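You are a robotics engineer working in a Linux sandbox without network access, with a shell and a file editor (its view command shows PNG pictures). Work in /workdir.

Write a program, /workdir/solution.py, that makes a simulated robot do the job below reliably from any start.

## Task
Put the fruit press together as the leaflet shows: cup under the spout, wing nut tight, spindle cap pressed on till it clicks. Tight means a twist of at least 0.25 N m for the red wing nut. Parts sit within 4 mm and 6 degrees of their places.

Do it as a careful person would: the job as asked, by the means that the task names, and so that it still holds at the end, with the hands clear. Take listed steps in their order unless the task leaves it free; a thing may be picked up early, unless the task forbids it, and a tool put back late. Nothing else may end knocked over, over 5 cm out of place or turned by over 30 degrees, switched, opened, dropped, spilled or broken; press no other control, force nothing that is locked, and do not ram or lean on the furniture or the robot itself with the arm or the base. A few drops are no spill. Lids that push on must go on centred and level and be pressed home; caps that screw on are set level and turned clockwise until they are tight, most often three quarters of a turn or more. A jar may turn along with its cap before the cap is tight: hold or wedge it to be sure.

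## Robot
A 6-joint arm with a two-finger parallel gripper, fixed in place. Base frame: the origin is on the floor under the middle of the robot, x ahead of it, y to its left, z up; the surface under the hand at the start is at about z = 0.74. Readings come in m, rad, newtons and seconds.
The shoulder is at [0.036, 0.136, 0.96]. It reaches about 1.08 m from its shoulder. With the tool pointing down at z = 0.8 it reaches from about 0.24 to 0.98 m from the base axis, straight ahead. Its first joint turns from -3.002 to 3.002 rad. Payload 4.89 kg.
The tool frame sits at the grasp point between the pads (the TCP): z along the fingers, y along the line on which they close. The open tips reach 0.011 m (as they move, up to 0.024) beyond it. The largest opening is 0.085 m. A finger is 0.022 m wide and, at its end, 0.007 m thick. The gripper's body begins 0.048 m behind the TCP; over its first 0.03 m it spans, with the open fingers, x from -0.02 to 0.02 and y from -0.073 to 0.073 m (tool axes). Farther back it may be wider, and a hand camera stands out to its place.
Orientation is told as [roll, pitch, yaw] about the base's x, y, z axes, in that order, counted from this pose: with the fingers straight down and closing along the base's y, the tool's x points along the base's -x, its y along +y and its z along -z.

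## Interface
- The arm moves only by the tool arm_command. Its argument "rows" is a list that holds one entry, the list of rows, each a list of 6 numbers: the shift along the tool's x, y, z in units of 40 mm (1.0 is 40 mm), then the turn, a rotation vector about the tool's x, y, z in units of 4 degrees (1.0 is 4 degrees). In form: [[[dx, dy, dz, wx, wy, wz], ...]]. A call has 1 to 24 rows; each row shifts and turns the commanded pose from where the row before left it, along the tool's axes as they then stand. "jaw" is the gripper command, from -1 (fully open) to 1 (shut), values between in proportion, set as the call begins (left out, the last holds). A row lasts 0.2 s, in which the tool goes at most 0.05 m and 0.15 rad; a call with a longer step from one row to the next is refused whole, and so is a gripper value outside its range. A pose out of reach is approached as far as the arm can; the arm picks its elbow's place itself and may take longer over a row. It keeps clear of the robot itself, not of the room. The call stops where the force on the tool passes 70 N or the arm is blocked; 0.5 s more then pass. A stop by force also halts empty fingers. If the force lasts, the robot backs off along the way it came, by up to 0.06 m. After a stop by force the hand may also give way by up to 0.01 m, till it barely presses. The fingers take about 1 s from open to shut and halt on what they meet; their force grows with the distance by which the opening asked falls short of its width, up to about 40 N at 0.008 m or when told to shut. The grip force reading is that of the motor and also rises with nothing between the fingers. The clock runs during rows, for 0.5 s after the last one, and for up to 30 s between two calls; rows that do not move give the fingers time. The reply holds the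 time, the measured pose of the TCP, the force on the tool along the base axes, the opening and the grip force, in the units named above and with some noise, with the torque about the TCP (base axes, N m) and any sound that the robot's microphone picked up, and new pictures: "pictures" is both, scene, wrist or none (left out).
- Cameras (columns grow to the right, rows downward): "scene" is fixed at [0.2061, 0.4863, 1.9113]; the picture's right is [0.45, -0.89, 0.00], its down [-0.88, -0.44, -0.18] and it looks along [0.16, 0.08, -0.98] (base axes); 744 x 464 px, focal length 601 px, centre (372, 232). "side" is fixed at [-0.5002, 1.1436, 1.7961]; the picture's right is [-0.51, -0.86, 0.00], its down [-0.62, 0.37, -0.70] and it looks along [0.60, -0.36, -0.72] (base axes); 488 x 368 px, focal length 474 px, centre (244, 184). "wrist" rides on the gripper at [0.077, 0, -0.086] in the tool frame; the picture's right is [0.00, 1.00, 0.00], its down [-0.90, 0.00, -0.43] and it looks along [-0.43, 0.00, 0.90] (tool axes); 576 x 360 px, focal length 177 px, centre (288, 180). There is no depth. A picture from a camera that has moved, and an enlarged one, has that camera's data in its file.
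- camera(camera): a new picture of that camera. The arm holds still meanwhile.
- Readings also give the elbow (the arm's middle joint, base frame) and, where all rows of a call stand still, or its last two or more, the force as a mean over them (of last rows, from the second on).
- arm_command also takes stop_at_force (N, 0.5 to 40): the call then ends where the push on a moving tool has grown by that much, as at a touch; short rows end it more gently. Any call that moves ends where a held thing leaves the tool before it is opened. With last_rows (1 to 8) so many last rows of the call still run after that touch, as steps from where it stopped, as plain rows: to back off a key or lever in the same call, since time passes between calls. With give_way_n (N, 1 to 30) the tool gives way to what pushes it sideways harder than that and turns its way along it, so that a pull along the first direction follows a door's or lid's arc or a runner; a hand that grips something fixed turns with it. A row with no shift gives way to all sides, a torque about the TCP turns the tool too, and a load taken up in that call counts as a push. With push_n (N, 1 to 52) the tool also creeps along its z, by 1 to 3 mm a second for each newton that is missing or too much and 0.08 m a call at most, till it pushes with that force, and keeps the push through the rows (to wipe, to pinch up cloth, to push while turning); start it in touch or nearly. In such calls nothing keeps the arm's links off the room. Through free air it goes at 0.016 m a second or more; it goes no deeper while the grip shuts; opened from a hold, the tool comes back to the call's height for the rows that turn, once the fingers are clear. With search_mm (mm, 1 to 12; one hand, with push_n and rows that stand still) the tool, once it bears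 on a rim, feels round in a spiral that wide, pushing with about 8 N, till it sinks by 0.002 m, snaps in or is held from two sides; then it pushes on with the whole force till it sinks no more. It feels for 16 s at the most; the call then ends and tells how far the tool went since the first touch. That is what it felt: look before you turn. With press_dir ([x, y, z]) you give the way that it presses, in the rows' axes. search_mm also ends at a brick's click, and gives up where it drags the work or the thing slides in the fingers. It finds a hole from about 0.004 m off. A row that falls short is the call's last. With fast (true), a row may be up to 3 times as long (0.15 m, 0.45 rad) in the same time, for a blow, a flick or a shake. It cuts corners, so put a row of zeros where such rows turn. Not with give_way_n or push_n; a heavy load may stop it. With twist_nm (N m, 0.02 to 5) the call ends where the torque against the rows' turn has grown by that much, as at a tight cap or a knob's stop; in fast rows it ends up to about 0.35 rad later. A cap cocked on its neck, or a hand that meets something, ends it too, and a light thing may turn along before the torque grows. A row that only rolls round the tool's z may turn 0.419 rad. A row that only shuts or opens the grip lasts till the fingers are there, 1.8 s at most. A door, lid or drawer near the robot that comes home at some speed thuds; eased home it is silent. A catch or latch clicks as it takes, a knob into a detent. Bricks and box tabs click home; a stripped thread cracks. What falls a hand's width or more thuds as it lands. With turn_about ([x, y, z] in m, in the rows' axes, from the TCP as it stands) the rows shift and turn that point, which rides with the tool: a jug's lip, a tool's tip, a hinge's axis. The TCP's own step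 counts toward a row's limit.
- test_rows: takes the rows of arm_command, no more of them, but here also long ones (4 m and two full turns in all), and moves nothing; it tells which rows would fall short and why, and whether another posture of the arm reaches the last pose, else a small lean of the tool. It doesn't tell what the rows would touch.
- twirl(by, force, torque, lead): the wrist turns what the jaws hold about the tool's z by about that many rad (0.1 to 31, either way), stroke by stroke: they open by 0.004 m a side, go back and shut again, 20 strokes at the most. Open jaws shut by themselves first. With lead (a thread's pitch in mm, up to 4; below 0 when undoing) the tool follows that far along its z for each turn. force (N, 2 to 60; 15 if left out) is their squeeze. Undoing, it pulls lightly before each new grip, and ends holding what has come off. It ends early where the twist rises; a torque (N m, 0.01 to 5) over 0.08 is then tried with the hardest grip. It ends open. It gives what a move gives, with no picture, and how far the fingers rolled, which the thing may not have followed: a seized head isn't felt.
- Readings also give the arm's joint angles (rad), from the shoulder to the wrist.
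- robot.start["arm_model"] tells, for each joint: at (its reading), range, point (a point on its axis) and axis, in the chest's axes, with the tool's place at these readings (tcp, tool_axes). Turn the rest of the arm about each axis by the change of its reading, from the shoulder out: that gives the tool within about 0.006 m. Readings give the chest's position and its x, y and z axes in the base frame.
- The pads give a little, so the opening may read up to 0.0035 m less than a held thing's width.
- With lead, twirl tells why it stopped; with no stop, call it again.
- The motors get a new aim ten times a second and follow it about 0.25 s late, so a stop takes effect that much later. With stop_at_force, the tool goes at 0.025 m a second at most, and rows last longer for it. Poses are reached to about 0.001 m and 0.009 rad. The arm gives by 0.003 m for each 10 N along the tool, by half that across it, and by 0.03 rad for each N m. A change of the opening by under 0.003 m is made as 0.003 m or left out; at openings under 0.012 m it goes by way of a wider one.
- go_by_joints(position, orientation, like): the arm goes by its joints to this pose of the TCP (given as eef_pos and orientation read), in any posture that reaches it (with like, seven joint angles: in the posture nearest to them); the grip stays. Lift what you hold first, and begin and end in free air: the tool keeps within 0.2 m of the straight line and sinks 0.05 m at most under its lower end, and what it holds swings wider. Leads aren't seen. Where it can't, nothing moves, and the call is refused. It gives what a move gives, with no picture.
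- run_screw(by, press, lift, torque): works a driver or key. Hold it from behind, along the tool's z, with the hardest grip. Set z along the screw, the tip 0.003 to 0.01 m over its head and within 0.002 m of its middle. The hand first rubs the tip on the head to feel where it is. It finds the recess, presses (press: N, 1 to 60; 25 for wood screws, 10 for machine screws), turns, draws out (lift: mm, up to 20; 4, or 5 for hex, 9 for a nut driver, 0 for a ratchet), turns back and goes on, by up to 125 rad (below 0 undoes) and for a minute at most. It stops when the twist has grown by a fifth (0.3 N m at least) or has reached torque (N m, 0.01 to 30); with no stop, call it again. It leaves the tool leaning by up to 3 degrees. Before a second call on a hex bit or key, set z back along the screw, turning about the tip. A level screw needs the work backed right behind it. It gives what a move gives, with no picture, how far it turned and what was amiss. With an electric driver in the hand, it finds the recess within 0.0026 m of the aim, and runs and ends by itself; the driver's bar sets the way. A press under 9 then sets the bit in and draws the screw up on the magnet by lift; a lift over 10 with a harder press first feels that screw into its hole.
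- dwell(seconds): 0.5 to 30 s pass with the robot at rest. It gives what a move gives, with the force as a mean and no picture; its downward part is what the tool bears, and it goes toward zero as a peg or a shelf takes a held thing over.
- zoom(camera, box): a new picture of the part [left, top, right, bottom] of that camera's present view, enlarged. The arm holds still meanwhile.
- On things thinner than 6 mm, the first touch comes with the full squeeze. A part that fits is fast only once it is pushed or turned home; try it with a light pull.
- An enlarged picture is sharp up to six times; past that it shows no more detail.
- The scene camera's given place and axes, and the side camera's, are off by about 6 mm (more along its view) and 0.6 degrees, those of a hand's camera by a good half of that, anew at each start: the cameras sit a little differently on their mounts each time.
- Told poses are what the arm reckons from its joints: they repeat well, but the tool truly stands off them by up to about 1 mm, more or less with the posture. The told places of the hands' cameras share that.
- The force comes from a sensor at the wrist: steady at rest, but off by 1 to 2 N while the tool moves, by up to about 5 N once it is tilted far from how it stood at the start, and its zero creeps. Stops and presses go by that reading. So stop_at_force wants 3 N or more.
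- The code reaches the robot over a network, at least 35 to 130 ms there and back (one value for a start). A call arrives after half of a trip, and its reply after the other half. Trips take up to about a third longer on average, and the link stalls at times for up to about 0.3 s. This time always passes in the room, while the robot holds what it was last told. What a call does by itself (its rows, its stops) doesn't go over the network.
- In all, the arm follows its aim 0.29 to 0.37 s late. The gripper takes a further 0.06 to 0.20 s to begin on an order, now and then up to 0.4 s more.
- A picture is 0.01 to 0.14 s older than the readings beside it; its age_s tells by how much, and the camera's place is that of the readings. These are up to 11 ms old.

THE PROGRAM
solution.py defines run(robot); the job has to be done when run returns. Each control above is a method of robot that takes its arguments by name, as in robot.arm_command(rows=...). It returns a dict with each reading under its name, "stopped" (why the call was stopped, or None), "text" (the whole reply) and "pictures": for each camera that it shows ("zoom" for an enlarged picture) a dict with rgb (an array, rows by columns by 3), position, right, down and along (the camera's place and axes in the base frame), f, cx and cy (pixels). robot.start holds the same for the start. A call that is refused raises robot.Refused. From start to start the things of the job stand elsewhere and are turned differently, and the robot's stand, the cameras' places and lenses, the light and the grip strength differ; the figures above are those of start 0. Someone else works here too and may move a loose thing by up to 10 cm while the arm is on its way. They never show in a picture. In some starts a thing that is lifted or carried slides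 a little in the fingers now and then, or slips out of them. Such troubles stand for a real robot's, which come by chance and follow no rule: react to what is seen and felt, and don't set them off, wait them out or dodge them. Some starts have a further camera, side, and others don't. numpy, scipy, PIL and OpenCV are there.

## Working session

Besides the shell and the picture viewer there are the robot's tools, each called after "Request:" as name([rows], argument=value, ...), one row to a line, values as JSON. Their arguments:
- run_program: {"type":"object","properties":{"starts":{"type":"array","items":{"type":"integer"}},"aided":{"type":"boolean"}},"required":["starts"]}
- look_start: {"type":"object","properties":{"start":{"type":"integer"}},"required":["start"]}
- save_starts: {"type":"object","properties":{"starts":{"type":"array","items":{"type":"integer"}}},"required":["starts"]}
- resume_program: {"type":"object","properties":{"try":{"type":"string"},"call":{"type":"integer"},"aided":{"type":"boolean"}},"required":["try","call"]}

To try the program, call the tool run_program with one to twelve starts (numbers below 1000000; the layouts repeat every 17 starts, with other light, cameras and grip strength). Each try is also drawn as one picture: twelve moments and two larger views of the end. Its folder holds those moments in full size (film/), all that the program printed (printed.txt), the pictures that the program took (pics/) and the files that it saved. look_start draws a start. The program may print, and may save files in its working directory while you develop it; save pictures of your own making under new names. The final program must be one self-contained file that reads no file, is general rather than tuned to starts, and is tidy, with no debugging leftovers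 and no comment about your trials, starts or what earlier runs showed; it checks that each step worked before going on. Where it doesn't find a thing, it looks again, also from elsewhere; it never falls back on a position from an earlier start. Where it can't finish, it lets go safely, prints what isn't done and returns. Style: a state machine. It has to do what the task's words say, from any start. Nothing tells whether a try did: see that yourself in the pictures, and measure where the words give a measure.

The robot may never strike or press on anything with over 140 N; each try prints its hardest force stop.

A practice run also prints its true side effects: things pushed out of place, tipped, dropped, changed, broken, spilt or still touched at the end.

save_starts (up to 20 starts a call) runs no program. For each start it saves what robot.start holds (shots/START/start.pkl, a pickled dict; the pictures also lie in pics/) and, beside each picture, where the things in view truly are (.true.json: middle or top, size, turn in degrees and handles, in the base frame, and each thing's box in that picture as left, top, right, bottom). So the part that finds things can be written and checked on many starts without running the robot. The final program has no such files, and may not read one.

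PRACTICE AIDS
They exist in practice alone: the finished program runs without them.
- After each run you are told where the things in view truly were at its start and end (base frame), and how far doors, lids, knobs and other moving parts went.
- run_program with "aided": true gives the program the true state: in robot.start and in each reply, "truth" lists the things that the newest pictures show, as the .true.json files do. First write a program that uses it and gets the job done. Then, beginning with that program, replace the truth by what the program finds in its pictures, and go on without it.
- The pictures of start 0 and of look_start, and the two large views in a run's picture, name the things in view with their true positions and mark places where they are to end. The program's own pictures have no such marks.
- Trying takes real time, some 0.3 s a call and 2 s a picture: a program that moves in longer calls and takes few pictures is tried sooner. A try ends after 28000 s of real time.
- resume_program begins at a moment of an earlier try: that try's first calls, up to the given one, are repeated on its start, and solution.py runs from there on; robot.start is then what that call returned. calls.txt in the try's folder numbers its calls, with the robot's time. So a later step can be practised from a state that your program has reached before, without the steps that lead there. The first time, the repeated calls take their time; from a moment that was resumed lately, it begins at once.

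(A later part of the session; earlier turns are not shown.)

```bash
cd /workdir && cat src/65_world.py src/60_arm.py
```

```text
# ---------------------------------------------------------------- what is known of the table

MOVED = 125.0
SLACK = 6.0


class World:
    """The things that have been found, with their places."""

    def __init__(self):
        self.things, self.footprints, self.mirages = [], [], []

    def all_of(self, kind):
        return [thing for thing in self.things if thing.kind is kind]

    def first(self, kind):
        return self.all_of(kind)[0]

    def without(self, *things):
        return [thing for thing in self.things if thing not in things]

    def riders(self, base):
        return [rider for thing in self.things if thing.carrier is base for rider in [thing] + self.riders(thing)]

    def cages_on(self, base):
        return [rider for rider in self.riders(base) if rider.kind is CAGE]

    def put(self, base, place):
        """Notes a new place for a thing and for all that rides on it."""
        move = place @ inverse(base.place)
        for thing in [base] + self.riders(base):
            thing.place = move @ thing.place

    def take(self, thing):
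        self.things = self.without(thing, *self.riders(thing))

    def refute(self, thing):
        """Strikes out a thing that isn't where it was thought to be."""
        self.take(thing)
        self.mirages.append(thing)

    def spot(self, kind, rests, sights, count):
        """Adds the likeliest things of a kind that the views, each with its area, show, till there are so many."""
        def coincide(a, b):
            return np.linalg.norm(a.middle - b.middle) < 15

        slots = RACK_SLOTS if kind is RACK else []
        models = [joined(Thing(kind.shape, rest, kind), [Thing(STAVE.shape, rest @ slot) for slot in slots]) for rest in rests]
        found = [seen for model in models for view, area in sights for seen in detect(view, model, self.things, area)]
        found.sort(key=lambda seen: sum(m.kind is kind and coincide(m, seen.thing) for m in self.mirages) - seen.mark)
        for mark, thing in found:
            free = all(thing.apart(other, 1) > -3 and not coincide(thing, other) for other in self.things)
            if free and mark > LIKELY and len(self.all_of(kind)) < count:
                thing = Thing(kind.shape, thing.place, kind)
                self.things += [thing] + [Thing(STAVE.shape, thing.place @ slot, STAVE, thing) for slot in slots]
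                self.footprints += list(thing.corners[:, :2])

    def sight(self, thing, view, span, radius=0, play=ON_TABLE):
        """The likeliest sighting of a thing within a span of its place and, with a radius, farther off.

        Its own staves count as part of it. Other riders may sit a little off, so they only hide it."""
        riders = self.riders(thing)
        loose = [rider for rider in riders if rider.kind is not STAVE or rider.carrier is not thing]
        own, others = joined(thing, riders, loose), self.without(thing, *riders)
        near = [refined(view, own.at(own.place @ start), others, play, span) for start in play.starts]
        far = detect(view, joined(thing, riders), others, (own.middle, radius), 4) if radius else []
        if loose:
            far = [refined(view, own.at(seen.place), others, play, 3) for _, seen in far if gap(seen.place, thing.place)[0] > 15]
        return likeliest(near + far)

    def locate(self, thing, view, span, radius=0, play=ON_TABLE):
        """Sets right the place of a thing and its riders, and tells if the view shows it."""
        mark, seen = self.sight(thing, view, span, radius, play)
        if mark > LIKELY:
            self.put(thing, seen.place)
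        return mark > LIKELY

    def find(self, thing, view, radius):
        """Finds a thing in a wide view, at its place or moved. The stand's place is known better than such a view tells."""
        mark, seen = self.sight(thing, view, 12)
        if mark < SURE:
            mark, seen = self.sight(thing, view, 12, radius)
        unmoved = thing.kind is STAND and np.linalg.norm(thing.at(seen.place).corners - thing.corners, axis=1).max() < SLACK
        if mark > LIKELY and not unmoved:
            self.put(thing, seen.place)
        return mark > LIKELY

    def confirm(self, thing, view):
        """Makes sure of a thing in passing. A cage hides the stand that bears it, and so has to vouch for it."""
        cages = self.cages_on(thing)
        return self.sight(cages[0], view, 3, play=SEATED).mark > LIKELY if cages else self.find(thing, view, MOVED)

    def centre(self, view):
        """Sets the stand right by the end of its spindle, if that is about where it should be, and the cage on it."""
        stand = self.first(STAND)
        end, riders = Thing(SPINDLE_END, stand.place), self.riders(stand)
        settle(end, view, riders, UPRIGHT, 3)
        fit([end], [view], riders, UPRIGHT)
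        if Outline(view, end, riders).support() < 0.5:
            return False
        self.put(stand, shifted(stand.place, end.middle - carry(stand.place, SPINDLE_END.middle)))
        for cage in self.cages_on(stand):
            self.locate(cage, view, 2, play=SEATED)
        return True

    def watch(self, view, centre):
        """Checks the things round another one that the view shows, and finds those again that have been moved."""
        for thing in self.without(centre):
            near = thing.carrier is None and thing.kind is not LEAFLET and thing.apart(centre, 130) < 130
            if near and view.shows(view.project(thing.corners)).mean() > 0.7:
                self.confirm(thing, view)

    def clearings(self, thing, spots, yaws, margin, avoid=()):
        """Upright places for a thing, with its middle over one of the spots, on the table and clear of all else."""
        table = cv2.convexHull(np.float32(self.footprints))
        for spot, yaw in itertools.product(spots, yaws):
            there = thing.at(flat(*spot[:2], TABLE, yaw) @ pose(-thing.shape.middle * (1, 1, 0)))
            if (all(cv2.pointPolygonTest(table, corner[:2], True) > -5 for corner in there.corners[::5])
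                    and all(there.apart(other, margin + 1) > margin for other in [*self.without(thing), *avoid])):
                yield there.place
# ---------------------------------------------------------------- the robot

STILL = [0.0] * 6
ROW_SECONDS = 0.2
GIVE_PER_NEWTON = 0.55


class Interrupted(Exception):
    """A move didn't get to its end, or a held part was lost."""


class Arm:
    """Moves the tool by poses. `tool` is where it was last sent, set right by each picture of the wrist camera."""

    def __init__(self, robot):
        self.robot, self.pinched_to, self.sounds = robot, None, ''
        self.note(robot.start)
        self.tool = self.measured

    def note(self, reply):
        self.reply = reply
        axes = Rotation.from_euler('xyz', reply['orientation']) * Rotation.from_rotvec(np.pi * Y)
        self.measured = pose(1000 * np.array(reply['eef_pos']), axes.as_rotvec())
        self.opening = 1000 * reply['grip_width']
        self.force, self.torque = np.array(reply['force']), np.array(reply['wrist_torque'])
        self.sounds += str(reply.get('heard', ''))

    @property
    def holding(self):
        return self.pinched_to is not None and self.opening > self.pinched_to + 1.8

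    @property
    def clicked(self):
        return any(word in self.sounds for word in ('snap', 'click'))

    def send(self, rows, **options):
        held = self.holding
        self.note(self.robot.arm_command(rows=[rows], **options))
        if held and not self.holding:
            self.tool = self.measured
            raise Interrupted('the part has left the fingers')

    def follow(self, way, speed=220, spin=1.6, **options):
        """Goes through the poses at a speed in mm/s and rad/s. A move that feels its way tells if it got there."""
        steps = [self.tool]
        for target in way:
            start = steps[-1]
            distance, angle = gap(start, target)
            rolls = distance < 0.1 and start[:3, 2] @ target[:3, 2] > 0.999999
            turn = ROW_SECONDS * min(spin, 2.0 if rolls or options.get('fast') else 0.72)
            count = int(np.ceil(max(distance / (speed * ROW_SECONDS), angle / turn) - 1e-4))
            steps += [between(start, target, (i + 1) / count) for i in range(count)]
        for first in range(0, len(steps) - 1, 23):
            part = steps[first:first + 24]
            moves = [inverse(a) @ b for a, b in zip(part, part[1:])]
            self.send([[*map(float, T[:3, 3] / 40), *map(float, turn_of(T) / np.radians(4))] for T in moves] + [STILL],
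                      **options)
            distance, angle = gap(self.measured, part[-1])
            if self.reply['stopped'] or distance > 8 or angle > 0.06:
                self.tool = self.measured
                if options.keys() & {'stop_at_force', 'twist_nm'}:
                    return False
                raise Interrupted(self.reply['stopped'] or 'the arm fell short')
            self.tool = part[-1]
        return True

    def move(self, target, **options):
        return self.follow([target], **options)

    def rise(self, height, **options):
        """Straight up, and in toward the robot where the arm is too short for that."""
        count = int(height / 40) + 1
        self.follow([drawn_in(shifted(self.tool, height * (i + 1) / count * Z)) for i in range(count)], **options)

    def travel(self, target, things, load=None):
        """Up, across and down to the target, or as near to it as the arm reaches."""
        way = route(self.tool, target, self.opening, things, load)
        ups = np.arange(0, way[0][2, 3] - self.tool[2, 3], 40)
        downs = np.arange(0, way[0][2, 3] - target[2, 3], 40)[::-1]
        self.follow([drawn_in(shifted(self.tool, up * Z)) for up in ups[1:]] + way
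                    + [drawn_in(shifted(target, up * Z)) for up in downs])

    def twist(self, angle, spin, **options):
        """Rolls the tool clockwise, and tells if it got that far."""
        count = min(int(abs(angle) / (spin * ROW_SECONDS)) + 1, 24)
        self.send([[0, 0, 0, 0, 0, float(angle / count / np.radians(4))]] * count, **options)
        self.tool = shifted(self.tool, (self.measured - self.tool)[2, 3] * Z)
        self.tool = self.tool @ flat(0, 0, 0, yaw_of(inverse(self.tool) @ self.measured))
        return not self.reply['stopped']

    def push_till_click(self, forces):
        """Presses downward with one force after the other till something clicks, and eases off again."""
        for force in forces:
            self.send([STILL] * 6, push_n=force)
            if self.clicked:
                break
        self.send([[0, 0, -(GIVE_PER_NEWTON * force + 5) / 200, 0, 0, 0]] * 5 + [STILL])
        self.tool = self.measured

    def open_to(self, opening):
        self.pinched_to = None
        self.send([STILL], jaw=float(np.interp(opening, (0, 7.6, 20.8, 42.8, FULL_OPENING), (1, 0.8, 0.5, 0, -1))))

    def pinch(self, width, squeeze):
        """Shuts the fingers on a thing, and tells if it is as wide as it should be."""
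        self.open_to(width - squeeze)
        self.pinched_to = max(width - squeeze, 0)
        return self.holding and abs(self.opening - width) < 4


class Cameras:
    def __init__(self, robot, arm):
        self.robot, self.arm = robot, arm
        self.whole = robot.start['pictures']
        self.corrections = {name: np.eye(4) for name in self.whole}
        self.greys = {name: grey_of(picture) for name, picture in self.whole.items()}

    def look(self, name, points=None):
        """A new view from that camera, enlarged to frame the points if there are any."""
        if points is None:
            picture = self.robot.camera(camera=name)['pictures'][name]
        else:
            whole = View(self.whole[name], self.corrections[name], 0)
            if name == 'wrist':
                whole.place = self.arm.tool @ CAMERA_MOUNT @ self.corrections[name]
            pixels = whole.project(points).clip(0, whole.size)
            size = whole.size * np.clip((np.ptp(pixels, axis=0) / whole.size).max(), 0.3, 1)
            corner = np.clip((pixels.min(0) + pixels.max(0) - size) / 2, 0, whole.size - size)
            picture = self.robot.zoom(camera=name, box=[int(v) for v in (*corner, *(corner + size))])['pictures']['zoom']
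        if name == 'wrist':
            self.arm.tool = camera_pose(picture) @ inverse(CAMERA_MOUNT)
        return View(picture, self.corrections[name], self.greys[name], [hand_at(self.arm.tool, self.arm.opening)])


def about(things, margin):
    """Points that frame the things with a margin."""
    corners = np.vstack([thing.corners[::max(1, len(thing.corners) // 100)] for thing in things])
    return np.vstack([corners + margin * heading(a) for a in np.arange(4) * np.pi / 2])
```

```bash
cd /workdir && cat src/00_head.py src/10_geometry.py src/20_models.py src/30_robot_model.py
```

```text
"""Assembles the fruit press as its leaflet shows. Lengths are in mm, angles in rad, poses are 4x4 matrices."""
import contextlib
import copy
import functools
import itertools
from collections import Counter, namedtuple
from typing import NamedTuple

import cv2
import numpy as np
from scipy.spatial import ConvexHull
from scipy.spatial.distance import cdist
from scipy.spatial.transform import Rotation
# ---------------------------------------------------------------- geometry

X, Y, Z = np.eye(3)


def unit(v):
    return np.asarray(v, float) / np.linalg.norm(v)


def wrap(angle, period=2 * np.pi):
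    return (angle + period / 2) % period - period / 2


def heading(angle):
    return np.array([np.cos(angle), np.sin(angle), 0.0])


def pose(shift=(0, 0, 0), turn=(0, 0, 0)):
    """A 4x4 pose from a shift and a rotation vector."""
    T = np.eye(4)
    T[:3, :3] = cv2.Rodrigues(np.asarray(turn, float))[0]
    T[:3, 3] = shift
    return T


def flat(x, y, z, yaw=0.0):
    return pose((x, y, z), (0, 0, yaw))


def frame(origin, y_axis, z_axis):
    T = np.eye(4)
    T[:3, :3] = np.c_[np.cross(y_axis, z_axis), y_axis, z_axis]
    T[:3, 3] = origin
    return T


inverse = np.linalg.inv


def carry(T, points):
    return np.asarray(points, float) @ T[:3, :3].T + T[:3, 3]


def shifted(T, by):
    return pose(by) @ T


def turned(T, turn, about):
    """T turned by a rotation vector of the outer frame about a point of that frame."""
    return pose(about, turn) @ pose(-np.asarray(about, float)) @ T


def turn_of(T):
    return Rotation.from_matrix(T[:3, :3]).as_rotvec()


def yaw_of(T):
    return np.arctan2(T[1, 0] - T[0, 1], T[0, 0] + T[1, 1])


def tilt_of(T):
    return np.arccos(np.clip(T[2, 2], -1, 1))


def gap(A, B):
    """Distance and angle between two poses."""
    return np.linalg.norm(A[:3, 3] - B[:3, 3]), np.linalg.norm(turn_of(inverse(A) @ B))


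def between(A, B, share):
    T = A @ pose(turn=share * turn_of(inverse(A) @ B))
    T[:3, 3] = A[:3, 3] + share * (B[:3, 3] - A[:3, 3])
    return T


def box(xs, ys, zs):
    return np.array(list(itertools.product(xs, ys, zs)), float)


def prism(outline, zs):
    return np.array([(x, y, z) for x, y in outline for z in zs], float)


def lathe(profile, sides=24, angles=None):
    """Corners of a convex solid of revolution, from (radius, height) pairs."""
    angles = np.arange(sides) * 2 * np.pi / sides if angles is None else angles
    widen = 1 + (angles[1] - angles[0]) ** 2 / 12
    return np.array([(r * widen * np.cos(a), r * widen * np.sin(a), z) for r, z in profile for a in angles])


def tube(profile, sides=16, skip=0.0):
    """A hollow solid of revolution as convex wedges, open over +-skip about its x axis."""
    cuts = np.linspace(skip, 2 * np.pi - skip, sides + 1)
    return [lathe(profile, angles=cuts[i:i + 2]) for i in range(sides)]


def around(solids, count):
    return [carry(flat(0, 0, 0, 2 * np.pi * i / count), s) for i in range(count) for s in solids]


class Shape:
    """A rigid thing as a union of convex solids, each with the name of its colour. A `screen` has no edges."""

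    def __init__(self, **solids):
        self.solids = [np.asarray(s, float) for group in solids.values() for s in group]
        self.colours = np.array([name for name, group in solids.items() for _ in group])
        self.planes, ends, normals, first = [], [], [], 0
        for corners, colour in zip(self.solids, self.colours):
            hull = ConvexHull(corners)
            _, unique = np.unique(np.round(hull.equations, 4), axis=0, return_index=True)
            self.planes.append(hull.equations[unique])
            face = hull.equations[:, :3]
            for i, neighbours in enumerate(hull.neighbors if colour != 'screen' else ()):
                for k, j in enumerate(neighbours):
                    if j > i and face[i] @ face[j] < 0.9999:
                        ends.append(first + np.delete(hull.simplices[i], k))
                        normals.append((face[i], face[j]))
            first += len(corners)
        self.corners = np.vstack(self.solids)
        self.edge_ends, self.edge_normals = np.array(ends), np.array(normals)
        self.centres = np.array([(s.min(0) + s.max(0)) / 2 for s in self.solids])
        self.halves = np.array([np.ptp(s, axis=0) / 2 for s in self.solids])
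        self.radii = np.array([np.linalg.norm(s - c, axis=1).max() for s, c in zip(self.solids, self.centres)])
        self.middle = (self.corners.min(0) + self.corners.max(0)) / 2
        self.radius = np.linalg.norm(self.corners - self.middle, axis=1).max()

    def skeleton(self):
        """Points along the edges, a few mm apart."""
        points = np.vstack([np.linspace(a, b, int(np.linalg.norm(b - a) / 5) + 2) for a, b in self.corners[self.edge_ends]])
        return points[np.unique(np.round(points / 2.5), axis=0, return_index=True)[1]]

    def with_edges_along(self, line):
        """The shape with only those of its edges that run more or less along a line."""
        spans = np.diff(self.corners[self.edge_ends], axis=1)[:, 0]
        shape, along = copy.copy(self), abs(spans @ line) > 0.3 * np.linalg.norm(spans, axis=1)
        shape.edge_ends, shape.edge_normals = self.edge_ends[along], self.edge_normals[along]
        return shape

    def cast(self, eye, rays):
        """Distance to the first hit of each unit ray, the normal there and the solid hit (-1: none)."""
        depth, normal, solid = np.full(len(rays), np.inf), np.zeros((len(rays), 3)), np.full(len(rays), -1)
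        to = self.centres - eye
        near = (to @ rays.T) ** 2 > ((to ** 2).sum(1) - self.radii ** 2)[:, None]
        for i in np.flatnonzero(near.any(1)):
            k, planes = np.flatnonzero(near[i]), self.planes[i]
            slope = rays[k] @ planes[:, :3].T + 1e-12
            t = -(planes[:, :3] @ eye + planes[:, 3]) / slope
            enters = np.where(slope < 0, t, -np.inf)
            face, t_in = enters.argmax(1), enters.max(1)
            hit = (t_in < np.where(slope > 0, t, np.inf).min(1)) & (t_in > 0) & (t_in < depth[k])
            depth[k[hit]], normal[k[hit]], solid[k[hit]] = t_in[hit], planes[face[hit], :3], i
        return depth, normal, solid

    def distance(self, points, within):
        """A lower bound of each point's distance from the shape, up to `within`; below 0 inside."""
        least = np.full(len(points), float(within))
        near = cdist(self.centres, points) < self.radii[:, None] + within
        for i in np.flatnonzero(near.any(1)):
            from_faces = (points[near[i]] @ self.planes[i][:, :3].T + self.planes[i][:, 3]).max(1)
            from_box = np.linalg.norm(np.maximum(abs(points[near[i]] - self.centres[i]) - self.halves[i], 0), axis=1)
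            least[near[i]] = np.minimum(least[near[i]], np.where(from_faces > 0, np.maximum(from_faces, from_box), from_faces))
        return least


class Thing:
    """A shape at a place. It may ride on another thing, and it is fitted to pictures about its pivot."""

    def __init__(self, shape, place, kind=None, carrier=None):
        self.shape, self.place, self.kind, self.carrier = shape, place, kind, carrier
        self.pivot = inverse(place) @ pose(self.middle)

    @property
    def middle(self):
        return carry(self.place, self.shape.middle)

    @property
    def corners(self):
        return carry(self.place, self.shape.corners)

    @property
    def bottom(self):
        """The thing itself, or the one on the table that bears it."""
        return self.carrier.bottom if self.carrier else self

    def at(self, place):
        return Thing(self.shape, place, self.kind)

    def cast(self, eye, rays):
        return self.shape.cast(carry(inverse(self.place), eye), rays @ self.place[:3, :3])

    def distance(self, points, within):
        points = points[np.linalg.norm(points - self.middle, axis=1) < self.shape.radius + within]
        return self.shape.distance(carry(inverse(self.place), points), within).min(initial=within)

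    def apart(self, other, within):
        """The room between two things, up to `within`."""
        if np.linalg.norm(self.middle - other.middle) > self.shape.radius + other.shape.radius + within:
            return within
        return min(a.distance(carry(b.place, b.shape.skeleton), within) for a, b in ((self, other), (other, self)))


def joined(base, riders, screens=()):
    """A thing and those that ride on it, as one. Those among the screens only hide what lies behind them."""
    solids = {}
    for thing in [base] + list(riders):
        for colour, solid in zip(thing.shape.colours, thing.shape.solids):
            name = 'screen' if thing in screens else str(colour)
            solids.setdefault(name, []).append(carry(inverse(base.place) @ thing.place, solid))
    return Thing(Shape(**solids), base.place, base.kind)
# ---------------------------------------------------------------- the parts
# Each part is drawn standing on z = 0. The stand's origin lies under the spindle and its x axis points at the cup.

TABLE = 740.0
PAN_FLOOR, THREAD_TOP, SPINDLE_TOP = 84.0, 198.0, 211.0
STAVE_CIRCLE = 62.0

# A way to take a part: where the pads' lowest point lies, the line on which they close, the way the
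# fingers point, the part's width there and the opening with which the hand comes.
Pinch = namedtuple('Pinch', 'tip across down width opening')


class Kind:
    """A sort of part: its shape, in how many turns about z it looks the same (0: in all), its pinches, by how
    much the fingers are asked to shut on it, and the turns by which it may tip over."""

    def __init__(self, name, shape, turns, pinches=(), squeeze=8, tips=()):
        self.name, self.shape, self.turns, self.pinches, self.squeeze = name, shape, turns, list(pinches), squeeze
        rests = [np.eye(4)] + [pose(turn=tip) for tip in tips]
        self.rests = [shifted(T, (TABLE - carry(T, shape.corners)[:, 2].min()) * Z) for T in rests]


def all_round(pinch, count):
    turns = [flat(0, 0, 0, 2 * np.pi * i / count) for i in range(count)]
    return [Pinch(*(carry(T, v) for v in pinch[:3]), *pinch[3:]) for T in turns]


def spindle():
    return [lathe([(8, 80), (8, THREAD_TOP)]), lathe([(6, THREAD_TOP), (6, SPINDLE_TOP - 1.3), (4.7, SPINDLE_TOP)])]


def stand_shape():
    ring = tube([(27.5, 14), (30.5, 14), (32.2, 19), (29.2, 19)], 24)
    posts = [box((84, 95), (15.1 * s, 20 * s), (80, 97)) for s in (-1, 1)]
    return Shape(oak=[box((-76, 160), (-72, 72), (0, 14))] + [s + 124 * X for s in ring],
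                 red=[lathe([(56, 74), (56, 80)], 40), lathe([(46, 14), (46, 19), (42, 22)], 32),
                      lathe([(20, 22), (20, 74)]), box((40, 95), (-20, 20), (74, 80))] + posts,
                 steel=spindle())


def pan_shape():
    wall = tube([(72.9, 0), (76.1, 0), (81.7, 22), (78.5, 22)], 30, skip=0.165)
    floor = tube([(8.5, 0), (74.6, 0), (74.6, 4), (8.5, 4)], 16)
    boss = tube([(8.5, 4), (12, 4), (12, 16), (8.5, 16)], 16)
    ribs = around([box((-2, 2), (10, 48), (4, 10))], 2)
    spout = [box((74, 118.5), (11 * s, 14 * s), (0, 20)) for s in (-1, 1)] + [box((68, 118.5), (-11, 11), (0, 4))]
    return Shape(white=wall + floor + boss + ribs + spout)


def cage_shape():
    def band(profile):
        return [(r, side * r * np.tan(np.pi / 10), z) for r, z in profile for side in (-1, 1)]

    def hoop(low, top):
        side = np.array([(57, 14.75, low), (67, 14.75, low), (57, 14.75, top - 5), (67, 14.75, top - 5),
                         (55.8, 15.95, top), (68.2, 15.95, top)])
        return [band([(55, low), (57, low), (57, top - 5), (55.8, top), (55, top)]),
                band([(69, low), (67, low), (67, top - 5), (68.2, top), (69, top)]),
                np.vstack([side, carry(flat(0, 0, 0, np.pi / 5), side * (1, -1, 1))])]

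    rod = lathe([(1.8, 14), (1.8, 54)], 8) + 65.7 * heading(np.pi / 10)
    return Shape(iron=around(hoop(0, 14) + hoop(54, 66) + [rod], 10))


def board_shape():
    def arc(first, last, count):
        return [53.3 * heading(a)[:2] for a in np.linspace(first, last, count)]

    notch, end = np.arcsin(13 / 53.3), np.arccos(2.5 / 53.3)
    wing = prism([(2.5, 13)] + arc(notch, end, 9), (0, 14))
    middle = prism([(13, 13), (13, -13)] + arc(-notch, notch, 4), (0, 14))
    ridges = [np.vstack([box((18, 38), foot, (36, 39)), box((18, 38), top, (42,))])
              for foot, top in (((-35, -30.5), (-35, -32)), ((-9.5, 9.5), (-8, 8)), ((30.5, 35), (32, 35)))]
    return Shape(oak=[wing, wing * (1, -1, 1), middle, box((18, 38), (-35, 35), (14, 36))] + ridges)


def nut_shape():
    wing = [(x, side * (7 - (x - 14) * 0.07), z) for side in (-1, 1)
            for x, z in ((14, 2.5), (46, 10), (46, 24), (40, 26), (14, 19))]
    return Shape(red=tube([(8, 0), (16, 0), (16, 20), (8, 20)], 24) + around([wing], 2))


def leaflet_shape():
    """The sheet leans back along +x. Low ridges stand for the lines between its panels, patches for the drawings."""
    lines = [prism([(0, y - 1), (-0.4, y), (0, y + 1)], (6, 265)) for y in (-102.5, 0, 102.5)]
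    lines += [prism([(0, z - 1), (-0.4, z), (0, z + 1)], (-205, 205))[:, (0, 2, 1)] for z in (92, 178, 265)]
    patch = np.vstack([box((0,), (-28, 28), (-20, 20)), -0.5 * X])
    drawings = [patch + (0, y, z) for y in (-154, -51, 51, 154) for z in (33, 120, 206)]
    lean = pose((0, 0, 5), (0, np.pi / 6, 0))
    return Shape(white=[carry(lean, solid) for solid in [box((0, 0.5), (-210, 210), (0, 297))] + lines],
                 ink=[carry(lean, solid) for solid in drawings])


def rim_pinches():
    """The pan's wall has twenty flats, and the pads hold it steady only on the middle of one."""
    lean = np.radians(14.3)
    rim = Pinch(np.array([75.9, 0, 6.5]), heading(0) * np.cos(lean) - Z * np.sin(lean),
                -heading(0) * np.sin(lean) - Z * np.cos(lean), 2.7, 22)
    return all_round(rim, 20)[2:-1]


STAND = Kind('stand', stand_shape(), 1, [Pinch(140 * Z, heading(a), -Z, 14, 40) for a in (-0.4, 0, 0.4)])
SPINDLE_END = Shape(steel=[np.maximum(solid, (-9, -9, THREAD_TOP - 10)) for solid in spindle()])
BUILT_UP = Shape(bulk=[lathe([(90, 75), (90, 110), (77, 180), (50, 222)]), box((70, 160), (-36, 36), (14, 108))])
LEAFLET = Kind('leaflet', leaflet_shape(), 1)
RACK = Kind('rack', Shape(walnut=[box((-117, 117), (-41.5, 41.5), (0, 28))]), 2)
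RACK_SLOTS = [flat(45 * i, 24 * j, 8) for j in (-1, 1) for i in range(-2, 3)]
CUP = Kind('cup', Shape(blue=tube([(22.5, 0), (25, 0), (28, 52), (25.5, 52)], 24) + [lathe([(24, 0), (24, 3)])]), 0,
           all_round(Pinch(30 * Z, Y, -Z, 55, 76), 12)[:6], squeeze=4, tips=[1.513 * X])
PAN = Kind('pan', pan_shape(), 1, rim_pinches())
CAGE = Kind('cage', cage_shape(), 10, all_round(Pinch(np.array([62, 0, 52.5]), X, -Z, 14, 32), 10))
STAVE = Kind('stave', Shape(pine=[np.vstack([box((-14, 14), (-4.5, 4.5), (4, 88)), box((-12, 12), (-2.5, 2.5), (0,))])]), 2,
             [Pinch(70 * Z, Y, -Z, 9, 24), Pinch(66 * Z, X, -Z, 28, 44)], tips=[np.pi / 2 * X])
BOARD = Kind('board', board_shape(), 1, [Pinch(np.array([28, 0, 17]), X, -Z, 20, 42),
                                         Pinch(np.array([26, 0, 17]), Y, -Z, 70, 85)], tips=[-2.08 * Y])
BOARD_TOOTH = Pinch(np.array([20.5, 0, 34.3]), Y, unit((-0.05, 0, -1)), 19, 31)
BLOCK = Kind('block', Shape(walnut=[box((-38, 38), (-10, 10), (0, 38))]), 2,
             [Pinch(np.array([23 * s, 0, 18]), Y, unit((-0.08 * s, 0, -1)), 20, 38) for s in (-1, 0, 1)]
             + [Pinch(8 * Z, X, -Z, 76, 85)], tips=[np.pi / 2 * X])
PLATE = Kind('plate', Shape(black=tube([(8.7, 0), (38, 0), (38, 6), (8.7, 6)], 24)
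                            + tube([(8.7, 6), (15, 6), (15, 22), (8.7, 22)], 24)), 0,
             all_round(Pinch(8.5 * Z, Y, -Z, 30, 50), 12)[:6])
NUT = Kind('wing nut', nut_shape(), 2, [Pinch(4 * Z, Y, -Z, 32, 52)])
CAP = Kind('cap', Shape(black=[lathe([(11, 0), (11, 12), (8, 15)])]), 0,
           all_round(Pinch(2 * Z, Y, -Z, 22, 42), 12)[:6])
# ---------------------------------------------------------------- the robot's build

SHOULDER = np.array([60.0, 0.0, 960.0])
UPPER_ARM, FOREARM, SIDE_OFFSET, WRIST_LINK, TOOL_LENGTH = 425.0, 392.0, 134.0, 100.0, 242.0
ARM_RADIUS = 48.0
REACH = 811.0
ROLL_RANGE = 2.95
FULL_OPENING = 85.3
CAMERA_MOUNT = pose((76.7, 0, -86.0), (0, -np.arcsin(0.4303), 0)) @ flat(0, 0, 0, np.pi / 2)

Posture = namedtuple('Posture', 'swing stretch roll joints')


def posture(tool):
    """The arm for a tool pose: first joint, distance from shoulder to wrist, last joint, and where the joints lie."""
    wrist = tool[:3, 3] - TOOL_LENGTH * tool[:3, 2] - SHOULDER
    swing = np.arctan2(wrist[1], wrist[0]) - np.arcsin(SIDE_OFFSET / max(np.hypot(*wrist[:2]), SIDE_OFFSET))
    side = heading(swing + np.pi / 2)
    back = unit(np.cross(side, tool[:3, 2]))
    knuckle = wrist + WRIST_LINK * back
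    end = knuckle - SIDE_OFFSET * side
    stretch = np.linalg.norm(end)
    along = min((UPPER_ARM ** 2 - FOREARM ** 2 + stretch ** 2) / (2 * stretch), UPPER_ARM)
    elbow = (along * end + np.sqrt(UPPER_ARM ** 2 - along ** 2) * np.cross(end, side)) / stretch
    roll = -np.arctan2(np.cross(tool[:3, 0], back) @ tool[:3, 2], tool[:3, 0] @ back)
    return Posture(swing, stretch, roll, SHOULDER + np.array([wrist + 90 * tool[:3, 2], wrist, knuckle, end, elbow]))


def reachable(tool):
    arm = posture(tool)
    return 300 < arm.stretch < REACH and abs(arm.roll) < ROLL_RANGE and tool[2, 2] < -0.4


def drawn_in(tool):
    """The pose, moved toward the robot as far as it takes to reach it."""
    for _ in range(100):
        arm = posture(tool)
        if arm.stretch < REACH:
            break
        tool = shifted(tool, -4 * heading(arm.swing))
    return tool


def fingertip(opening):
    """How far the fingers' ends lie beyond the TCP."""
    return np.sqrt(57.5 ** 2 - (37 - (FULL_OPENING - opening) / 2) ** 2) - 33


@functools.lru_cache(maxsize=None)
def hand_shape(opening):
    half, tip = opening / 2, fingertip(opening)

    def link(first, last, radius, depths):
        return [(side * depth, y + radius * np.cos(a), z + radius * np.sin(a)) for side in (-1, 1)
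                for (y, z), depth in zip((first, last), depths) for a in (np.arange(8) + 0.5) * np.pi / 4]

    pad = [(side * x, y, z) for side in (-1, 1) for y in (half, half + 6.6)
           for x, z in ((11, tip - 37.5), (11, tip - 2.5), (8.5, tip))]
    joint, pin = (half + 8.3, tip - 44.5), (half + 26, tip - 50.5)
    finger = [pad, box((-7.3, 7.3), (half + 6.6, half + 13.8), (tip - 38, tip - 6)), link(joint, pin, 6, (7.5, 7.5)),
              link(joint, (13.2, -77.5), 6, (13.5, 20)), link(pin, (61, tip - 94 - opening / 15), 6, (13, 13))]
    body = [np.vstack([box((-12, 12), (-22, 22), (-49,)), box((-24, 24), (-42, 42), (-83, -100))]),
            lathe([(38, -95), (38, -150)], 12), box((-54, -32), (-17, 17), (-121, -82))]
    stalk = [box((30, 95), (-13, 13), (-125, -88))]
    return Shape(black=around(finger, 2) + body, camera=stalk)
```

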